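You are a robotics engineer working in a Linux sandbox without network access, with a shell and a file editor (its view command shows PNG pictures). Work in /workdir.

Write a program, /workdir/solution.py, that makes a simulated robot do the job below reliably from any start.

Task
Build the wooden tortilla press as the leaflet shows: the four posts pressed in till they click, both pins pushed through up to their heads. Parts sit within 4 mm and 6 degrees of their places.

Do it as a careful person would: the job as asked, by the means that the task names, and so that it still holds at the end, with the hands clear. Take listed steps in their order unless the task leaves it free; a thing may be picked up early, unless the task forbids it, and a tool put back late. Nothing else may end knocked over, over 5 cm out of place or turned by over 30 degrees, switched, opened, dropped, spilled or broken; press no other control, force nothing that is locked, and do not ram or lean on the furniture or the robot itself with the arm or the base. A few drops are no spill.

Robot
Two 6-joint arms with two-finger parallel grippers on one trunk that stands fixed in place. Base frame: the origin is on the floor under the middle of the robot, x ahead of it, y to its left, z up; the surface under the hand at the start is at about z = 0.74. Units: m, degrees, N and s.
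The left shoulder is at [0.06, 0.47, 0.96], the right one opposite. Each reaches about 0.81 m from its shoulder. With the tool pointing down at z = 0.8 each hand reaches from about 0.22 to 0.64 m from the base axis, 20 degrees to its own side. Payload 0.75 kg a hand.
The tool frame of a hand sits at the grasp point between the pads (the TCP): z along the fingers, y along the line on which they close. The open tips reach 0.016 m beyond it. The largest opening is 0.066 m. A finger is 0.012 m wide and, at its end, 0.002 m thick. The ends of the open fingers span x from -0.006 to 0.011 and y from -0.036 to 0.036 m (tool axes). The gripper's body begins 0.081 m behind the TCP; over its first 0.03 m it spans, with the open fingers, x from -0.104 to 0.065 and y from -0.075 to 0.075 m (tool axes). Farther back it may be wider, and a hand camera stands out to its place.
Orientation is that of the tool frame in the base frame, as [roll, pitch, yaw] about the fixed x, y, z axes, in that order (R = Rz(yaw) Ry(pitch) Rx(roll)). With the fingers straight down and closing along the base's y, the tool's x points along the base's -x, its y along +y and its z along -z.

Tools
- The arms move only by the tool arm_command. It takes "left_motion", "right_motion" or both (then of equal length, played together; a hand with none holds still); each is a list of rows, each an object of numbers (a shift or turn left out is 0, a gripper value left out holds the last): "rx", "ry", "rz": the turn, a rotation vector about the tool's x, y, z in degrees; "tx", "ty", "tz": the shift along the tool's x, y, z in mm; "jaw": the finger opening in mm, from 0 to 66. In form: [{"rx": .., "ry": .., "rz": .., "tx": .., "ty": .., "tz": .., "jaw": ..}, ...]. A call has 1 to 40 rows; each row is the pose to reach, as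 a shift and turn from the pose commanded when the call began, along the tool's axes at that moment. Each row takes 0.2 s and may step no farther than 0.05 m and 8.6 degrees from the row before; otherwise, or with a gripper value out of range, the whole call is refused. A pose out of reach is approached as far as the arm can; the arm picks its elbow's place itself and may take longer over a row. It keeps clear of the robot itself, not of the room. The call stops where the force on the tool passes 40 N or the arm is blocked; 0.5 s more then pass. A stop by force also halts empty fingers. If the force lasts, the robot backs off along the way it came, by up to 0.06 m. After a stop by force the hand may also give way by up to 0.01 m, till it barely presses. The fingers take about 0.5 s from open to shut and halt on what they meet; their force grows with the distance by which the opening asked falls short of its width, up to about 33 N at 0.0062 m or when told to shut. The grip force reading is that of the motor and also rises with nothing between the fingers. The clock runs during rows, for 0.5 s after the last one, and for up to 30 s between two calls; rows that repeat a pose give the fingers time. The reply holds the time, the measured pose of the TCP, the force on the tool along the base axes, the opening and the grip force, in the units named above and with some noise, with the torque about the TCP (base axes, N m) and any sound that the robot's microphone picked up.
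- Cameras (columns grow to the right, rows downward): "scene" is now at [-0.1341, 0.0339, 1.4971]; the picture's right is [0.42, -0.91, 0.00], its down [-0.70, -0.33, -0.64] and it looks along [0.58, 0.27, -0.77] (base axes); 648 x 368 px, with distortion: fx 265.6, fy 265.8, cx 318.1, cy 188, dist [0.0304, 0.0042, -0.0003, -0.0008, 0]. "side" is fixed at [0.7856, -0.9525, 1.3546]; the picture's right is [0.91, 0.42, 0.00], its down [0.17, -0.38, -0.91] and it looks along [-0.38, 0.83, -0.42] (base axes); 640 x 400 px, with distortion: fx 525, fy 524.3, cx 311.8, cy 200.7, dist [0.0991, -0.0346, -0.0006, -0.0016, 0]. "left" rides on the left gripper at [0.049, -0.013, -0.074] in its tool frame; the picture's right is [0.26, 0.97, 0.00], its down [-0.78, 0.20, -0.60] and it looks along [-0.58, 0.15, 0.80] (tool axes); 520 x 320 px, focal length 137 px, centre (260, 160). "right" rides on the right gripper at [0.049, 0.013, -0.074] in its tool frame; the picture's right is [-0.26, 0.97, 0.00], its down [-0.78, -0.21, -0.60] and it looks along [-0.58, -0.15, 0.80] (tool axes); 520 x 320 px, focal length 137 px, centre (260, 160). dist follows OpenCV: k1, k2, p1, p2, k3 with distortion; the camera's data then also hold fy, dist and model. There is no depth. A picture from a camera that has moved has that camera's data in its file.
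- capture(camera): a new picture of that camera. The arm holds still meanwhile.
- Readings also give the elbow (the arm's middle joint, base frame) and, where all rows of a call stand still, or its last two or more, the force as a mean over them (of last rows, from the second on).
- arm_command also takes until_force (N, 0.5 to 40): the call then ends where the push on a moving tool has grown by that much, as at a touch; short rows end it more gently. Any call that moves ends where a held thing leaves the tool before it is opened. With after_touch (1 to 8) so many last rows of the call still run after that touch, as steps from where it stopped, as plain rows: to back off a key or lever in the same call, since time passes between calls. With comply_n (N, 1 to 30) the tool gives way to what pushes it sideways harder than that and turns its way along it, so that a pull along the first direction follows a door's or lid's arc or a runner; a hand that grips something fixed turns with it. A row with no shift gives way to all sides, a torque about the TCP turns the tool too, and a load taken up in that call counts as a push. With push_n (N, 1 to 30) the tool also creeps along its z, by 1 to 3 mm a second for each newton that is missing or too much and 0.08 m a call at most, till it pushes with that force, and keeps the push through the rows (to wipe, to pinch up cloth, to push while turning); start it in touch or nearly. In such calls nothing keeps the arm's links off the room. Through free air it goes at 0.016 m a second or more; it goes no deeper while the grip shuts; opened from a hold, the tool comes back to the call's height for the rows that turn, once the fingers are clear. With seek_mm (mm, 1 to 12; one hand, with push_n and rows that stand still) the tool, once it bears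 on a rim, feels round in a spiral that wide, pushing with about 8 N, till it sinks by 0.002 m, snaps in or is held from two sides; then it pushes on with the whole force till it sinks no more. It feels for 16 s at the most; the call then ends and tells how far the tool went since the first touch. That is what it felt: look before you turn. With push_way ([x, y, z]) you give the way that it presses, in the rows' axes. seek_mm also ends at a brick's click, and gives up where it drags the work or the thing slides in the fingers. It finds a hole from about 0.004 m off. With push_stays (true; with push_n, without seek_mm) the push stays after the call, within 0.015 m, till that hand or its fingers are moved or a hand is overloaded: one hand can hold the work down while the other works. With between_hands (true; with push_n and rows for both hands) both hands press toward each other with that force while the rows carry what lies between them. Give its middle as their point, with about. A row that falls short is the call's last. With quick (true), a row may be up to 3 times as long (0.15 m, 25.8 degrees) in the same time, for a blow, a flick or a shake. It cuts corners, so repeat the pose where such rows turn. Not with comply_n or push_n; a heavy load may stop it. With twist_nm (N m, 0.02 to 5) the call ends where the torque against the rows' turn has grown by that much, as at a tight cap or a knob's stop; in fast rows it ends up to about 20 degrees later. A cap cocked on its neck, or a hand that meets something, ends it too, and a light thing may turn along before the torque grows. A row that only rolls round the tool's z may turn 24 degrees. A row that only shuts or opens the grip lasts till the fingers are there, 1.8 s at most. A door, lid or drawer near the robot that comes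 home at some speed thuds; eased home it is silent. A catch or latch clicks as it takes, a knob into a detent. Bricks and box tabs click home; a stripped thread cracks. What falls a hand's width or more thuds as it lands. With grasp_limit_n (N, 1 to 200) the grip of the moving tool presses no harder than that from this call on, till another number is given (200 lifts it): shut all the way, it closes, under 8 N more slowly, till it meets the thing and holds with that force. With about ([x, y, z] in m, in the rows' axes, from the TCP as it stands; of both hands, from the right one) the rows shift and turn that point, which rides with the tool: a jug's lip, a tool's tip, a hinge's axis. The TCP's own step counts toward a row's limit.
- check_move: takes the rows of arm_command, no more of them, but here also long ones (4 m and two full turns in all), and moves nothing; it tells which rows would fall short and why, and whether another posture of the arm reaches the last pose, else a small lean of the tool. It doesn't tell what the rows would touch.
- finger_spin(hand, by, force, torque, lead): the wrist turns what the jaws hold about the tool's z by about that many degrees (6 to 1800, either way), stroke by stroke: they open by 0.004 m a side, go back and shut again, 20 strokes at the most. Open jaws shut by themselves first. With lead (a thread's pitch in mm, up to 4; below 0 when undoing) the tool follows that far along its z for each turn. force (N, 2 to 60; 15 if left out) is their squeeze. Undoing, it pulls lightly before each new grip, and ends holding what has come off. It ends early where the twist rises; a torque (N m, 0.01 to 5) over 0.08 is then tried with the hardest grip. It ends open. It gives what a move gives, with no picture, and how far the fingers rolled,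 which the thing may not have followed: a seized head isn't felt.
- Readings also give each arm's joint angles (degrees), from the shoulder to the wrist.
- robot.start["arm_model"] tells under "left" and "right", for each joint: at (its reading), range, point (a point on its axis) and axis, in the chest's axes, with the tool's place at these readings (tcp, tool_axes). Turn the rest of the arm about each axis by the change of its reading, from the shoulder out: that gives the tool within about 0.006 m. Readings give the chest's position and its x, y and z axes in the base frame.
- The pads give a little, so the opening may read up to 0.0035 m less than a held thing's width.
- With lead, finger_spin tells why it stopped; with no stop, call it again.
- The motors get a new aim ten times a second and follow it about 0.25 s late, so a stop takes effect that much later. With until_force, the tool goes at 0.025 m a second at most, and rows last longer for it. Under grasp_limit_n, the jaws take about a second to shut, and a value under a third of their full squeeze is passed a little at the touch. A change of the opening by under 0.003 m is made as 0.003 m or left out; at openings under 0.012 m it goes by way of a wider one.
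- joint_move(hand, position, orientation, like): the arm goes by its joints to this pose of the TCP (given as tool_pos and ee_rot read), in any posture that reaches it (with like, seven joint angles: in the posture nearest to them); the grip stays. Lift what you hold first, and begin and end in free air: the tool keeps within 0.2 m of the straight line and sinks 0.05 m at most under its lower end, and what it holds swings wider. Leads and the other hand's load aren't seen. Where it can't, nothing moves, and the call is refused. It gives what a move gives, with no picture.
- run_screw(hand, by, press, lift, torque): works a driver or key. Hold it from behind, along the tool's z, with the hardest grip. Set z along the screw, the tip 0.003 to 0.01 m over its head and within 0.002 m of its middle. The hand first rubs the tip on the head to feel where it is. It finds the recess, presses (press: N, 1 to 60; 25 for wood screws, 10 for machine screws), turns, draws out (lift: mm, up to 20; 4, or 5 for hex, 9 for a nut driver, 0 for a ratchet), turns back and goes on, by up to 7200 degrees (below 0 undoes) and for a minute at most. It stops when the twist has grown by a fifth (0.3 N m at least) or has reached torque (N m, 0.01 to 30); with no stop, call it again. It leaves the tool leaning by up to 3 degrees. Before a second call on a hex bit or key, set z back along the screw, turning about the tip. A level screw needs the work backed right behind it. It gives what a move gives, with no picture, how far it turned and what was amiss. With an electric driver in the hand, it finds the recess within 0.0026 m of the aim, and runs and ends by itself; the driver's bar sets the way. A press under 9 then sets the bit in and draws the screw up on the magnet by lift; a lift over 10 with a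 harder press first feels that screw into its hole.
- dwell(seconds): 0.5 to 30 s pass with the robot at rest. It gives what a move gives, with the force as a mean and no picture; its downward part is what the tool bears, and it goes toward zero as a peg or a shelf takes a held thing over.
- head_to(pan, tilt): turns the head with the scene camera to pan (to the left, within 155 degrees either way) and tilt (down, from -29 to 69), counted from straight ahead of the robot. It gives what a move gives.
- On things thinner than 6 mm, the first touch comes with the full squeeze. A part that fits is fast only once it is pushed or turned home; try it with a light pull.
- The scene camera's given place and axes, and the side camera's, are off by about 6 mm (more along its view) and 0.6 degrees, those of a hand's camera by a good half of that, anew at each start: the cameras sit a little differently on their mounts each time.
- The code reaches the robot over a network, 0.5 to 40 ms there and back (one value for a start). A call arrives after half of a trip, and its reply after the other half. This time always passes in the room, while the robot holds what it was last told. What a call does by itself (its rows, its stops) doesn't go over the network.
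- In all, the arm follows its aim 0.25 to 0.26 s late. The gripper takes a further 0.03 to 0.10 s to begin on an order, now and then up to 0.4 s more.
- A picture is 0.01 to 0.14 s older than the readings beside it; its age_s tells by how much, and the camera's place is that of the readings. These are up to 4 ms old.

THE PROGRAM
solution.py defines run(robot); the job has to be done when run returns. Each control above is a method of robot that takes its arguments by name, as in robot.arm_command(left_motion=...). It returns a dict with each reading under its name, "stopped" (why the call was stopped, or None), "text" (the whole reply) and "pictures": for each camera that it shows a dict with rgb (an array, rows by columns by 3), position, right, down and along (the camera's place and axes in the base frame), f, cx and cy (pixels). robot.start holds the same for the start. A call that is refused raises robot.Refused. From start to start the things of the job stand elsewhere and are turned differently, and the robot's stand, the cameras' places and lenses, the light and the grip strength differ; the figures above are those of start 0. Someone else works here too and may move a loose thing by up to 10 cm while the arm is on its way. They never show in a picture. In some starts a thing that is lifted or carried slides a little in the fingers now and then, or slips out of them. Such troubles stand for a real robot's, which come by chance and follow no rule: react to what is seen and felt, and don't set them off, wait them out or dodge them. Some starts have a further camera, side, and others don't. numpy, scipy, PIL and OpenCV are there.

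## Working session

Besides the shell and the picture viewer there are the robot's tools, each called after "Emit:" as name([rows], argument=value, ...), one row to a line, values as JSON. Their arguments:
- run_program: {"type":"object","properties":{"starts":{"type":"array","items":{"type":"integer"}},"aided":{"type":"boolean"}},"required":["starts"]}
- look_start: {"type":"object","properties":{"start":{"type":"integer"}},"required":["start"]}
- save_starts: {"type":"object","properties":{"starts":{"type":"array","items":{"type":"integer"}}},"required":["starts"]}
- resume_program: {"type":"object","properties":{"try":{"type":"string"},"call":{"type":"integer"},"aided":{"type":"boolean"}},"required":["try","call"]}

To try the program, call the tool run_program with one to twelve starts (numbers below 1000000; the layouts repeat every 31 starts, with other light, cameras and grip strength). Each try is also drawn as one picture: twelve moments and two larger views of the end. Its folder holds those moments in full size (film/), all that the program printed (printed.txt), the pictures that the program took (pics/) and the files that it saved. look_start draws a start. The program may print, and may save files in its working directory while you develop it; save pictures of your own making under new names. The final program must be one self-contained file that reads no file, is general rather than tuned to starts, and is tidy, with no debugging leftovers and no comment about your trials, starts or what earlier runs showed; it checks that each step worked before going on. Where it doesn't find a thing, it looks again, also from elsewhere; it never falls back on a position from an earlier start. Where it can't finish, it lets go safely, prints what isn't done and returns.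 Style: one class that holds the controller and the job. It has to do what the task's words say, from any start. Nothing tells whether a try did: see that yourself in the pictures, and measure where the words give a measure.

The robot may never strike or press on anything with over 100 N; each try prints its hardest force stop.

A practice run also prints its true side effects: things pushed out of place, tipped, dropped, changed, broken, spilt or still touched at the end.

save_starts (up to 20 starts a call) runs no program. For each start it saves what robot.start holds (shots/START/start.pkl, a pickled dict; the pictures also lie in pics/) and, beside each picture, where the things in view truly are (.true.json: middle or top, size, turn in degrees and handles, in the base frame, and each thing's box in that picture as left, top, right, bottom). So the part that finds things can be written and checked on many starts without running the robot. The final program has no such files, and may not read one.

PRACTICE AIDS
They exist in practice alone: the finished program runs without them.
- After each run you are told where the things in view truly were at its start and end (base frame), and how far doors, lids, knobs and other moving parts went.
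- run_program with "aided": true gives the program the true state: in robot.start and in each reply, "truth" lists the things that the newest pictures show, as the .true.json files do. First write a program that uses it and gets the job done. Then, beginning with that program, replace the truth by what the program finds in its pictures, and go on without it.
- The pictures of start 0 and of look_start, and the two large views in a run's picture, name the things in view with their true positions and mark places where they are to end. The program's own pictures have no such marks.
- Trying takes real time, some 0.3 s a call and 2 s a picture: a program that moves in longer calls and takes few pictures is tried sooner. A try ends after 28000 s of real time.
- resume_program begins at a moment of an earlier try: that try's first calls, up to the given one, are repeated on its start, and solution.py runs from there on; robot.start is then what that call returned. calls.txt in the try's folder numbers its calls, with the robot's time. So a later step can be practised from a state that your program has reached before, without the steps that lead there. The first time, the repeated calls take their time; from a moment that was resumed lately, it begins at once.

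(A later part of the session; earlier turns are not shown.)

Emit:
run_program(starts=[10007,20021,30035,40049,50063,60077,70091,80105,90119,100133,510147,920161])

```text
start 10007: the program ran to its end; ended at 662 s after 488 calls; force stops 0; side effects: none; picture: runs/039_start10007/film.png
truly, at the start (base frame, m): press base middle [0.448, 0.122, 0.751], turned 87.0 degrees; top plate middle [0.424, 0.486, 0.763], turned 102.0 degrees; pressure block middle [0.378, -0.308, 0.757], turned 63.0 degrees; press lever middle [0.626, 0.414, 0.752], turned 71.0 degrees; steel pin middle [0.37, -0.132, 0.764], turned -84.0 degrees; steel pin middle [0.378, -0.203, 0.764], turned -84.0 degrees; short post middle [0.458, -0.203, 0.747], turned 141.0 degrees; short post middle [0.66, -0.109, 0.747], turned -26.0 degrees; tall post middle [0.475, -0.392, 0.747], turned 97.0 degrees; tall post middle [0.606, 0.073, 0.747], turned 166.0 degrees; pin rest middle [0.379, -0.167, 0.752], turned -84.0 degrees; slotted board middle [0.57, -0.19, 0.75], turned -90.0 degrees
truly, at the end (base frame, m): press base middle [0.447, 0.123, 0.751], turned 87.0 degrees; top plate middle [0.445, 0.106, 0.785], turned 87.0 degrees; pressure block middle [0.446, 0.122, 0.813], turned -93.0 degrees; press lever middle [0.447, 0.114, 0.841], turned 88.0 degrees; steel pin middle [0.452, 0.224, 0.841], turned 87.0 degrees; steel pin middle [0.443, 0.021, 0.793], turned 87.0 degrees; short post middle [0.465, 0.02, 0.777], turned 87.0 degrees; short post middle [0.418, 0.023, 0.777], turned -93.0 degrees; tall post middle [0.475, 0.223, 0.802], turned 88.0 degrees; tall post middle [0.428, 0.225, 0.802], turned 88.0 degrees
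The tortilla press is built.

start 20021: the program ran to its end; ended at 627 s after 467 calls; force stops 0; side effects: none; picture: runs/039_start20021/film.png
truly, at the start (base frame, m): press base middle [0.401, 0.194, 0.751], turned -169.0 degrees; top plate middle [0.38, 0.458, 0.763], turned 180.0 degrees; pressure block middle [0.27, -0.207, 0.757], turned -61.0 degrees; press lever middle [0.528, 0.543, 0.752], turned -87.0 degrees; steel pin middle [0.272, -0.018, 0.764], turned -114.0 degrees; steel pin middle [0.242, -0.083, 0.764], turned -114.0 degrees; short post middle [0.489, 0.041, 0.747], turned 71.0 degrees; short post middle [0.479, -0.275, 0.747], turned 155.0 degrees; tall post middle [0.313, -0.104, 0.747], turned -36.0 degrees; tall post middle [0.564, -0.154, 0.747], turned 1.0 degrees; pin rest middle [0.262, -0.053, 0.752], turned -114.0 degrees; slotted board middle [0.47, -0.09, 0.75], turned -90.0 degrees; leaflet middle [0.734, 0.27, 0.873], turned -85.0 degrees
truly, at the end (base frame, m): press base middle [0.402, 0.192, 0.751], turned -169.0 degrees; top plate middle [0.418, 0.195, 0.785], turned -169.0 degrees; pressure block middle [0.402, 0.192, 0.813], turned -169.0 degrees; press lever middle [0.411, 0.193, 0.841], turned -169.0 degrees; steel pin middle [0.502, 0.211, 0.793], turned -169.0 degrees; steel pin middle [0.302, 0.172, 0.841], turned -169.0 degrees; short post middle [0.506, 0.188, 0.777], turned 11.0 degrees; short post middle [0.497, 0.234, 0.777], turned -169.0 degrees; tall post middle [0.298, 0.196, 0.802], turned -169.0 degrees; tall post middle [0.307, 0.149, 0.802], turned -169.0 degrees
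The tortilla press is built.

start 30035: the program ran to its end; ended at 741 s after 579 calls; force stops 0; side effects: none; picture: runs/039_start30035/film.png
truly, at the start (base frame, m): press base middle [0.39, 0.307, 0.751], turned -3.0 degrees; top plate middle [0.355, 0.535, 0.763], turned 79.0 degrees; pressure block middle [0.478, 0.118, 0.757], turned 9.0 degrees; press lever middle [0.559, 0.567, 0.752], turned -89.0 degrees; steel pin middle [0.282, 0.028, 0.764], turned -88.0 degrees; steel pin middle [0.284, -0.043, 0.764], turned -88.0 degrees; short post middle [0.258, -0.154, 0.747], turned 52.0 degrees; short post middle [0.359, 0.159, 0.747], turned -105.0 degrees; tall post middle [0.382, -0.022, 0.747], turned -1.0 degrees; tall post middle [0.586, -0.066, 0.747], turned -175.0 degrees; pin rest middle [0.288, -0.007, 0.752], turned -88.0 degrees; slotted board middle [0.47, -0.04, 0.75], turned -90.0 degrees; leaflet middle [0.709, 0.29, 0.873], turned -86.0 degrees
truly, at the end (base frame, m): press base middle [0.389, 0.313, 0.751], turned -5.0 degrees; top plate middle [0.373, 0.315, 0.785], turned -6.0 degrees; pressure block middle [0.389, 0.313, 0.813], turned -6.0 degrees; press lever middle [0.38, 0.314, 0.841], turned -5.0 degrees; steel pin middle [0.288, 0.323, 0.793], turned -5.0 degrees; steel pin middle [0.49, 0.304, 0.841], turned -5.0 degrees; short post middle [0.286, 0.299, 0.777], turned 175.0 degrees; short post middle [0.29, 0.346, 0.777], turned -5.0 degrees; tall post middle [0.488, 0.28, 0.802], turned 175.0 degrees; tall post middle [0.493, 0.327, 0.802], turned 175.0 degrees
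Setback at the top plate: the plate has slipped.
Setback at the pressure block: block not where expected.
Setback at the pressure block: the block has slipped.
The tortilla press is built.

start 40049: the program ran to its end; ended at 711 s after 522 calls; force stops 0; side effects: none; picture: runs/039_start40049/film.png
truly, at the start (base frame, m): press base middle [0.319, 0.07, 0.751], turned 89.0 degrees; top plate middle [0.354, 0.367, 0.763], turned 180.0 degrees; pressure block middle [0.567, -0.166, 0.757], turned -71.0 degrees; press lever middle [0.518, 0.253, 0.752], turned -78.0 degrees; steel pin middle [0.336, -0.136, 0.764], turned -103.0 degrees; steel pin middle [0.319, -0.206, 0.764], turned -103.0 degrees; short post middle [0.367, -0.335, 0.747], turned 81.0 degrees; short post middle [0.5, 0.04, 0.747], turned 137.0 degrees; tall post middle [0.592, -0.297, 0.747], turned 29.0 degrees; tall post middle [0.549, -0.037, 0.747], turned 118.0 degrees; pin rest middle [0.332, -0.172, 0.752], turned -103.0 degrees; slotted board middle [0.47, -0.19, 0.75], turned -90.0 degrees; leaflet middle [0.712, 0.003, 0.873], turned -90.0 degrees
truly, at the end (base frame, m): press base middle [0.313, 0.068, 0.751], turned 87.0 degrees; top plate middle [0.312, 0.053, 0.785], turned 87.0 degrees; pressure block middle [0.313, 0.068, 0.813], turned -93.0 degrees; press lever middle [0.312, 0.059, 0.841], turned 88.0 degrees; steel pin middle [0.317, 0.169, 0.841], turned 87.0 degrees; steel pin middle [0.308, -0.033, 0.792], turned 87.0 degrees; short post middle [0.332, -0.035, 0.777], turned -92.0 degrees; short post middle [0.285, -0.032, 0.777], turned 87.0 degrees; tall post middle [0.294, 0.17, 0.802], turned -92.0 degrees; tall post middle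 [0.341, 0.168, 0.802], turned -92.0 degrees
Setback at the red post 1: tall post not where expected.
The tortilla press is built.

start 50063: the program ran to its end; ended at 635 s after 483 calls; force stops 0; side effects: none; picture: runs/039_start50063/film.png
truly, at the start (base frame, m): press base middle [0.448, 0.246, 0.751], turned -91.0 degrees; top plate middle [0.422, 0.597, 0.763], turned -101.0 degrees; pressure block middle [0.586, 0.21, 0.757], turned -38.0 degrees; press lever middle [0.374, 0.428, 0.752], turned 173.0 degrees; steel pin middle [0.357, 0.017, 0.764], turned -82.0 degrees; steel pin middle [0.368, -0.054, 0.764], turned -81.0 degrees; short post middle [0.296, 0.142, 0.747], turned 173.0 degrees; short post middle [0.516, -0.207, 0.747], turned 44.0 degrees; tall post middle [0.582, 0.322, 0.747], turned 175.0 degrees; tall post middle [0.362, -0.215, 0.747], turned 65.0 degrees; pin rest middle [0.367, -0.018, 0.752], turned -82.0 degrees; slotted board middle [0.52, -0.04, 0.75], turned -90.0 degrees; leaflet middle [0.756, 0.335, 0.873], turned -91.0 degrees
truly, at the end (base frame, m): press base middle [0.45, 0.246, 0.751], turned -90.0 degrees; top plate middle [0.45, 0.261, 0.785], turned -90.0 degrees; pressure block middle [0.45, 0.246, 0.813], turned 89.0 degrees; press lever middle [0.45, 0.255, 0.841], turned -90.0 degrees; steel pin middle [0.451, 0.347, 0.792], turned -91.0 degrees; steel pin middle [0.449, 0.144, 0.841], turned -90.0 degrees; short post middle [0.474, 0.347, 0.777], turned -90.0 degrees; short post middle [0.427, 0.348, 0.777], turned 89.0 degrees; tall post middle [0.473, 0.144, 0.802], turned -91.0 degrees; tall post middle [0.426, 0.145, 0.802], turned 90.0 degrees
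Setback at the top plate: the plate has slipped.
The tortilla press is built.

start 60077: the program ran to its end; ended at 709 s after 537 calls; force stops 0; side effects: none; picture: runs/039_start60077/film.png
truly, at the start (base frame, m): press base middle [0.44, 0.2, 0.751], turned -90.0 degrees; top plate middle [0.364, 0.486, 0.763], turned -101.0 degrees; pressure block middle [0.57, 0.075, 0.757], turned 95.0 degrees; press lever middle [0.587, 0.515, 0.752], turned -98.0 degrees; steel pin middle [0.355, -0.034, 0.764], turned -90.0 degrees; steel pin middle [0.355, -0.106, 0.764], turned -90.0 degrees; short post middle [0.439, -0.023, 0.747], turned -9.0 degrees; short post middle [0.389, -0.191, 0.747], turned -178.0 degrees; tall post middle [0.31, 0.044, 0.747], turned 75.0 degrees; tall post middle [0.322, 0.176, 0.747], turned 12.0 degrees; pin rest middle [0.36, -0.07, 0.752], turned -90.0 degrees; slotted board middle [0.52, -0.09, 0.75], turned -90.0 degrees
truly, at the end (base frame, m): press base middle [0.448, 0.199, 0.751], turned -92.0 degrees; top plate middle [0.448, 0.215, 0.785], turned -92.0 degrees; pressure block middle [0.448, 0.199, 0.813], turned -92.0 degrees; press lever middle [0.447, 0.208, 0.841], turned -91.0 degrees; steel pin middle [0.452, 0.301, 0.792], turned -92.0 degrees; steel pin middle [0.444, 0.098, 0.841], turned -92.0 degrees; short post middle [0.475, 0.3, 0.777], turned -92.0 degrees; short post middle [0.428, 0.301, 0.777], turned -92.0 degrees; tall post middle [0.421, 0.099, 0.802], turned 88.0 degrees; tall post middle [0.468, 0.097, 0.802], turned 88.0 degrees
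Setback at the pin of the plate: the pin of the plate does not go in.
The tortilla press is built.

start 70091: the program ran to its end; ended at 724 s after 529 calls; force stops 0; side effects: none; picture: runs/039_start70091/film.png
truly, at the start (base frame, m): press base middle [0.358, 0.222, 0.751], turned 93.0 degrees; top plate middle [0.314, 0.518, 0.763], turned -85.0 degrees; pressure block middle [0.628, -0.161, 0.757], turned 95.0 degrees; press lever middle [0.594, 0.592, 0.752], turned -154.0 degrees; steel pin middle [0.256, -0.053, 0.764], turned -90.0 degrees; steel pin middle [0.255, -0.125, 0.764], turned -90.0 degrees; short post middle [0.466, 0.045, 0.747], turned 132.0 degrees; short post middle [0.358, -0.144, 0.747], turned -112.0 degrees; tall post middle [0.527, 0.063, 0.747], turned -158.0 degrees; tall post middle [0.402, 0.036, 0.747], turned -48.0 degrees; pin rest middle [0.26, -0.089, 0.752], turned -90.0 degrees; slotted board middle [0.47, -0.09, 0.75], turned -90.0 degrees
truly, at the end (base frame, m): press base middle [0.355, 0.222, 0.751], turned 93.0 degrees; top plate middle [0.355, 0.207, 0.785], turned 93.0 degrees; pressure block middle [0.355, 0.222, 0.813], turned 93.0 degrees; press lever middle [0.355, 0.213, 0.841], turned 94.0 degrees; steel pin middle [0.361, 0.121, 0.792], turned 93.0 degrees; steel pin middle [0.349, 0.324, 0.841], turned 93.0 degrees; short post middle [0.337, 0.12, 0.777], turned 94.0 degrees; short post middle [0.384, 0.122, 0.777], turned 93.0 degrees; tall post middle [0.325, 0.322, 0.802], turned -86.0 degrees; tall post middle [0.372, 0.325, 0.802], turned -87.0 degrees
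The tortilla press is built.

start 80105: the program ran to its end; ended at 692 s after 520 calls; force stops 0; side effects: none; picture: runs/039_start80105/film.png
truly, at the start (base frame, m): press base middle [0.5, 0.086, 0.751], turned -96.0 degrees; top plate middle [0.364, 0.383, 0.763], turned -78.0 degrees; pressure block middle [0.621, -0.254, 0.757], turned 95.0 degrees; press lever middle [0.612, 0.391, 0.752], turned 92.0 degrees; steel pin middle [0.362, -0.132, 0.764], turned -88.0 degrees; steel pin middle [0.364, -0.203, 0.764], turned -88.0 degrees; short post middle [0.312, -0.296, 0.747], turned -105.0 degrees; short post middle [0.314, 0.153, 0.747], turned -91.0 degrees; tall post middle [0.407, -0.339, 0.747], turned -29.0 degrees; tall post middle [0.609, -0.362, 0.747], turned -90.0 degrees; pin rest middle [0.368, -0.167, 0.752], turned -88.0 degrees; slotted board middle [0.52, -0.19, 0.75], turned -90.0 degrees; leaflet middle [0.748, 0.059, 0.873], turned -92.0 degrees
truly, at the end (base frame, m): press base middle [0.503, 0.085, 0.751], turned -96.0 degrees; top plate middle [0.506, 0.101, 0.785], turned -96.0 degrees; pressure block middle [0.504, 0.085, 0.813], turned 85.0 degrees; press lever middle [0.504, 0.095, 0.841], turned -96.0 degrees; steel pin middle [0.515, 0.186, 0.792], turned -96.0 degrees; steel pin middle [0.492, -0.016, 0.841], turned -96.0 degrees; short post middle [0.491, 0.189, 0.777], turned 83.0 degrees; short post middle [0.538, 0.184, 0.777], turned -97.0 degrees; tall post middle [0.469, -0.013, 0.802], turned -96.0 degrees; tall post middle [0.515, -0.018, 0.802], turned -96.0 degrees
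The tortilla press is built.

start 90119: the program ran to its end; ended at 636 s after 464 calls; force stops 0; side effects: none; picture: runs/039_start90119/film.png
truly, at the start (base frame, m): press base middle [0.334, 0.203, 0.751], turned -90.0 degrees; top plate middle [0.28, 0.506, 0.763], turned -98.0 degrees; pressure block middle [0.509, 0.143, 0.757], turned -77.0 degrees; press lever middle [0.445, 0.536, 0.752], turned -108.0 degrees; steel pin middle [0.266, -0.006, 0.764], turned -96.0 degrees; steel pin middle [0.258, -0.078, 0.764], turned -96.0 degrees; short post middle [0.502, 0.237, 0.747], turned -83.0 degrees; short post middle [0.565, -0.09, 0.747], turned 13.0 degrees; tall post middle [0.276, -0.182, 0.747], turned -132.0 degrees; tall post middle [0.418, 0.047, 0.747], turned 83.0 degrees; pin rest middle [0.267, -0.043, 0.752], turned -96.0 degrees; slotted board middle [0.42, -0.09, 0.75], turned -90.0 degrees; leaflet middle [0.685, 0.2, 0.873], turned -97.0 degrees
truly, at the end (base frame, m): press base middle [0.336, 0.203, 0.751], turned -90.0 degrees; top plate middle [0.336, 0.219, 0.785], turned -91.0 degrees; pressure block middle [0.336, 0.203, 0.813], turned 90.0 degrees; press lever middle [0.335, 0.212, 0.841], turned -90.0 degrees; steel pin middle [0.336, 0.305, 0.793], turned -90.0 degrees; steel pin middle [0.336, 0.101, 0.842], turned -90.0 degrees; short post middle [0.36, 0.304, 0.777], turned -90.0 degrees; short post middle [0.313, 0.304, 0.777], turned 89.0 degrees; tall post middle [0.312, 0.101, 0.802], turned 90.0 degrees; tall post middle [0.359, 0.101, 0.802], turned 90.0 degrees
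The tortilla press is built.

start 100133: the program ran to its end; ended at 707 s after 510 calls; force stops 0; side effects: none; picture: runs/039_start100133/film.png
truly, at the start (base frame, m): press base middle [0.31, 0.132, 0.751], turned -95.0 degrees; top plate middle [0.322, 0.435, 0.763], turned 11.0 degrees; pressure block middle [0.276, -0.287, 0.757], turned -12.0 degrees; press lever middle [0.545, 0.386, 0.752], turned 58.0 degrees; steel pin middle [0.249, -0.069, 0.764], turned -73.0 degrees; steel pin middle [0.27, -0.137, 0.764], turned -73.0 degrees; short post middle [0.492, 0.196, 0.747], turned -50.0 degrees; short post middle [0.514, 0.063, 0.747], turned 4.0 degrees; tall post middle [0.513, -0.146, 0.747], turned -177.0 degrees; tall post middle [0.401, -0.308, 0.747], turned -87.0 degrees; pin rest middle [0.265, -0.101, 0.752], turned -73.0 degrees; slotted board middle [0.42, -0.14, 0.75], turned -90.0 degrees; leaflet middle [0.673, 0.029, 0.873], turned -96.0 degrees
truly, at the end (base frame, m): press base middle [0.313, 0.133, 0.751], turned -95.0 degrees; top plate middle [0.315, 0.147, 0.785], turned -96.0 degrees; pressure block middle [0.313, 0.132, 0.813], turned -96.0 degrees; press lever middle [0.314, 0.142, 0.841], turned -95.0 degrees; steel pin middle [0.323, 0.234, 0.793], turned -96.0 degrees; steel pin middle [0.304, 0.032, 0.841], turned -95.0 degrees; short post middle [0.3, 0.236, 0.777], turned 85.0 degrees; short post middle [0.346, 0.232, 0.777], turned -95.0 degrees; tall post middle [0.327, 0.03, 0.802], turned -96.0 degrees; tall post middle [0.28, 0.034, 0.802], turned 84.0 degrees
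The tortilla press is built.

start 510147: the program ran to its end; ended at 691 s after 521 calls; force stops 0; side effects: none; picture: runs/039_start510147/film.png
truly, at the start (base frame, m): press base middle [0.344, 0.134, 0.751], turned -91.0 degrees; top plate middle [0.332, 0.505, 0.763], turned 111.0 degrees; pressure block middle [0.367, -0.284, 0.755], turned -65.0 degrees; press lever middle [0.573, 0.285, 0.752], turned -87.0 degrees; steel pin middle [0.253, -0.108, 0.764], turned -66.0 degrees; steel pin middle [0.281, -0.174, 0.764], turned -66.0 degrees; short post middle [0.51, 0.076, 0.747], turned 93.0 degrees; short post middle [0.62, -0.283, 0.747], turned 46.0 degrees; tall post middle [0.596, -0.177, 0.747], turned -161.0 degrees; tall post middle [0.282, -0.286, 0.747], turned -68.0 degrees; slotted board middle [0.47, -0.19, 0.75], turned -90.0 degrees; pin rest middle [0.272, -0.139, 0.752], turned -66.0 degrees
truly, at the end (base frame, m): press base middle [0.346, 0.135, 0.751], turned -91.0 degrees; top plate middle [0.346, 0.15, 0.785], turned -91.0 degrees; pressure block middle [0.346, 0.134, 0.813], turned -91.0 degrees; press lever middle [0.346, 0.145, 0.841], turned -90.0 degrees; steel pin middle [0.347, 0.236, 0.793], turned -91.0 degrees; steel pin middle [0.345, 0.033, 0.841], turned -91.0 degrees; short post middle [0.371, 0.236, 0.777], turned -91.0 degrees; short post middle [0.324, 0.237, 0.777], turned 89.0 degrees; tall post middle [0.368, 0.033, 0.802], turned 89.0 degrees; tall post middle [0.321, 0.034, 0.802], turned -91.0 degrees
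Setback at the red post 2: the tall post has slipped.
Setback at the top plate: the plate has slipped.
The tortilla press is built.

start 920161: the program ran to its end; ended at 713 s after 542 calls; force stops 0; side effects: none; picture: runs/039_start920161/film.png
truly, at the start (base frame, m): press base middle [0.347, 0.329, 0.751], turned 65.0 degrees; top plate middle [0.38, 0.63, 0.763], turned -119.0 degrees; pressure block middle [0.6, 0.052, 0.757], turned 57.0 degrees; press lever middle [0.562, 0.55, 0.752], turned -87.0 degrees; steel pin middle [0.285, 0.06, 0.764], turned -89.0 degrees; steel pin middle [0.287, -0.012, 0.764], turned -89.0 degrees; short post middle [0.356, -0.087, 0.747], turned -74.0 degrees; short post middle [0.552, 0.356, 0.747], turned -169.0 degrees; tall post middle [0.286, 0.135, 0.747], turned 90.0 degrees; tall post middle [0.25, -0.071, 0.747], turned 28.0 degrees; pin rest middle [0.291, 0.024, 0.752], turned -89.0 degrees; slotted board middle [0.47, 0.01, 0.75], turned -90.0 degrees; leaflet middle [0.721, 0.378, 0.873], turned -85.0 degrees
truly, at the end (base frame, m): press base middle [0.336, 0.335, 0.751], turned 67.0 degrees; top plate middle [0.33, 0.321, 0.785], turned 67.0 degrees; pressure block middle [0.336, 0.335, 0.813], turned -113.0 degrees; press lever middle [0.332, 0.326, 0.841], turned 67.0 degrees; steel pin middle [0.375, 0.429, 0.841], turned 67.0 degrees; steel pin middle [0.297, 0.241, 0.792], turned 67.0 degrees; short post middle [0.319, 0.232, 0.777], turned 68.0 degrees; short post middle [0.276, 0.25, 0.777], turned 68.0 degrees; tall post middle [0.354, 0.438, 0.802], turned -112.0 degrees; tall post middle [0.397, 0.42, 0.802], turned -112.0 degrees
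The tortilla press is built.
```

```bash
cd /workdir && cat > tmp/e039.txt <<'E'
10007|447 123 751 87|445 106 785 87|446 122 813 -93|447 114 841 88|452 224 841 87|443 21 793 87|465 20 777 87|418 23 777 -93|475 223 802 88|428 225 802 88
20021|402 192 751 -169|418 195 785 -169|402 192 813 -169|411 193 841 -169|502 211 793 -169|302 172 841 -169|506 188 777 11|497 234 777 -169|298 196 802 -169|307 149 802 -169
30035|389 313 751 -5|373 315 785 -6|389 313 813 -6|380 314 841 -5|288 323 793 -5|490 304 841 -5|286 299 777 175|290 346 777 -5|488 280 802 175|493 327 802 175
40049|313 68 751 87|312 53 785 87|313 68 813 -93|312 59 841 88|317 169 841 87|308 -33 792 87|332 -35 777 -92|285 -32 777 87|294 170 802 -92|341 168 802 -92
50063|450 246 751 -90|450 261 785 -90|450 246 813 89|450 255 841 -90|451 347 792 -91|449 144 841 -90|474 347 777 -90|427 348 777 89|473 144 802 -91|426 145 802 90
60077|448 199 751 -92|448 215 785 -92|448 199 813 -92|447 208 841 -91|452 301 792 -92|444 98 841 -92|475 300 777 -92|428 301 777 -92|421 99 802 88|468 97 802 88
70091|355 222 751 93|355 207 785 93|355 222 813 93|355 213 841 94|361 121 792 93|349 324 841 93|337 120 777 94|384 122 777 93|325 322 802 -86|372 325 802 -87
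80105|503 85 751 -96|506 101 785 -96|504 85 813 85|504 95 841 -96|515 186 792 -96|492 -16 841 -96|491 189 777 83|538 184 777 -97|469 -13 802 -96|515 -18 802 -96
90119|336 203 751 -90|336 219 785 -91|336 203 813 90|335 212 841 -90|336 305 793 -90|336 101 842 -90|360 304 777 -90|313 304 777 89|312 101 802 90|359 101 802 90
100133|313 133 751 -95|315 147 785 -96|313 132 813 -96|314 142 841 -95|323 234 793 -96|304 32 841 -95|300 236 777 85|346 232 777 -95|327 30 802 -96|280 34 802 84
510147|346 135 751 -91|346 150 785 -91|346 134 813 -91|346 145 841 -90|347 236 793 -91|345 33 841 -91|371 236 777 -91|324 237 777 89|368 33 802 89|321 34 802 -91
920161|336 335 751 67|330 321 785 67|336 335 813 -113|332 326 841 67|375 429 841 67|297 241 792 67|319 232 777 68|276 250 777 68|354 438 802 -112|397 420 802 -112
E
./py dev/ends.py tmp/e039.txt; rm -rf runs/039_*/pics; cat runs/03[789]_*/printed.txt | grep Setback | sed 's/.*: //' | sort | uniq -c; grep -l slipped runs/03[789]_*/printed.txt | wc -l; md5sum solution.py tmp/solution_037.py
```

```text
10007 worst 1.8 mm (plate) worst 1 deg pin axial [-0.0, -1.6]
20021 worst 1.3 mm (lever) worst 0 deg pin axial [0.1, 0.3]
30035 worst 1.1 mm (pin) worst 1 deg pin axial [0.9, -0.5]
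40049 worst 1.5 mm (pin) worst 1 deg pin axial [1.0, -0.6]
50063 worst 1.7 mm (pin) worst 1 deg pin axial [0.7, -1.3]
60077 worst 1.7 mm (lever) worst 1 deg pin axial [0.1, -0.8]
70091 worst 1.5 mm (pin) worst 1 deg pin axial [-1.0, 0.4]
80105 worst 1.5 mm (pin) worst 1 deg pin axial [1.1, -0.7]
90119 worst 1.4 mm (lever) worst 1 deg pin axial [-0.3, -0.3]
100133 worst 1.8 mm (plate) worst 1 deg pin axial [0.9, -0.5]
510147 worst 1.3 mm (pin) worst 1 deg pin axial [-1.1, 0.5]
920161 worst 1.5 mm (pin) worst 1 deg pin axial [0.5, -1.1]
      1 base not where expected.
      1 block not where expected.
      3 short post not where expected.
      3 tall post not where expected.
      1 the block has slipped.
      1 the grip on the block is 3 mm wide.
      1 the lever has slipped.
      1 the pin of the plate does not go in.
      4 the plate has slipped.
      1 the short post has slipped.
      2 the tall post has slipped.
5
3d4a4ba24f02e103769a4ae4de22607d  solution.py
3d4a4ba24f02e103769a4ae4de22607d  tmp/solution_037.py
```

View /workdir/runs/039_start60077/film.png

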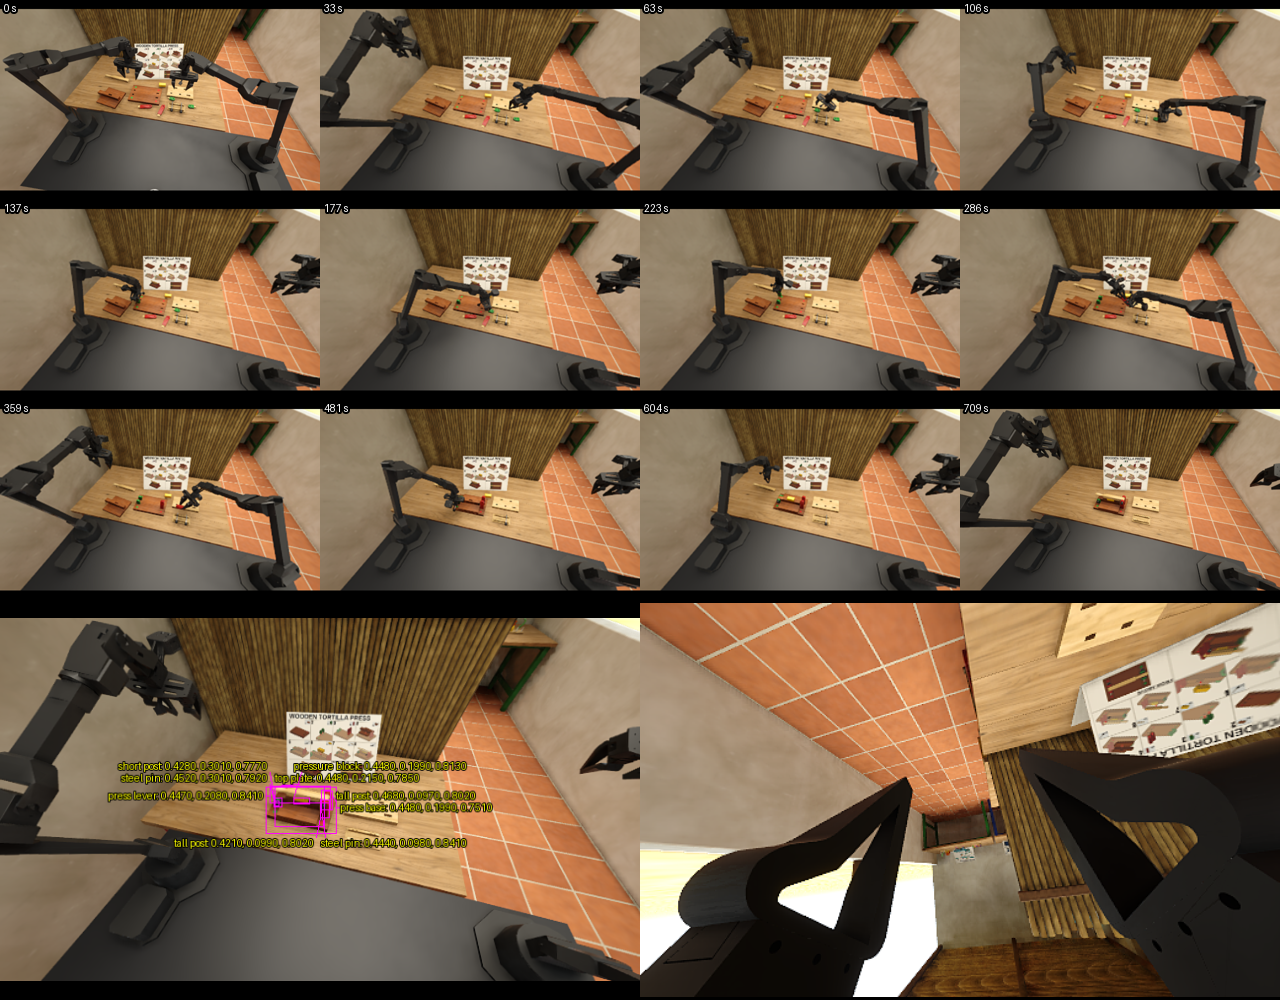

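```bash
cd /workdir; ./py -c "
import ast;ast.parse(open('solution.py').read());print('ok')"; md5sum solution.py runs/039_start920161/solution.py
```

```text
ok
3d4a4ba24f02e103769a4ae4de22607d  solution.py
3d4a4ba24f02e103769a4ae4de22607d  runs/039_start920161/solution.py
```

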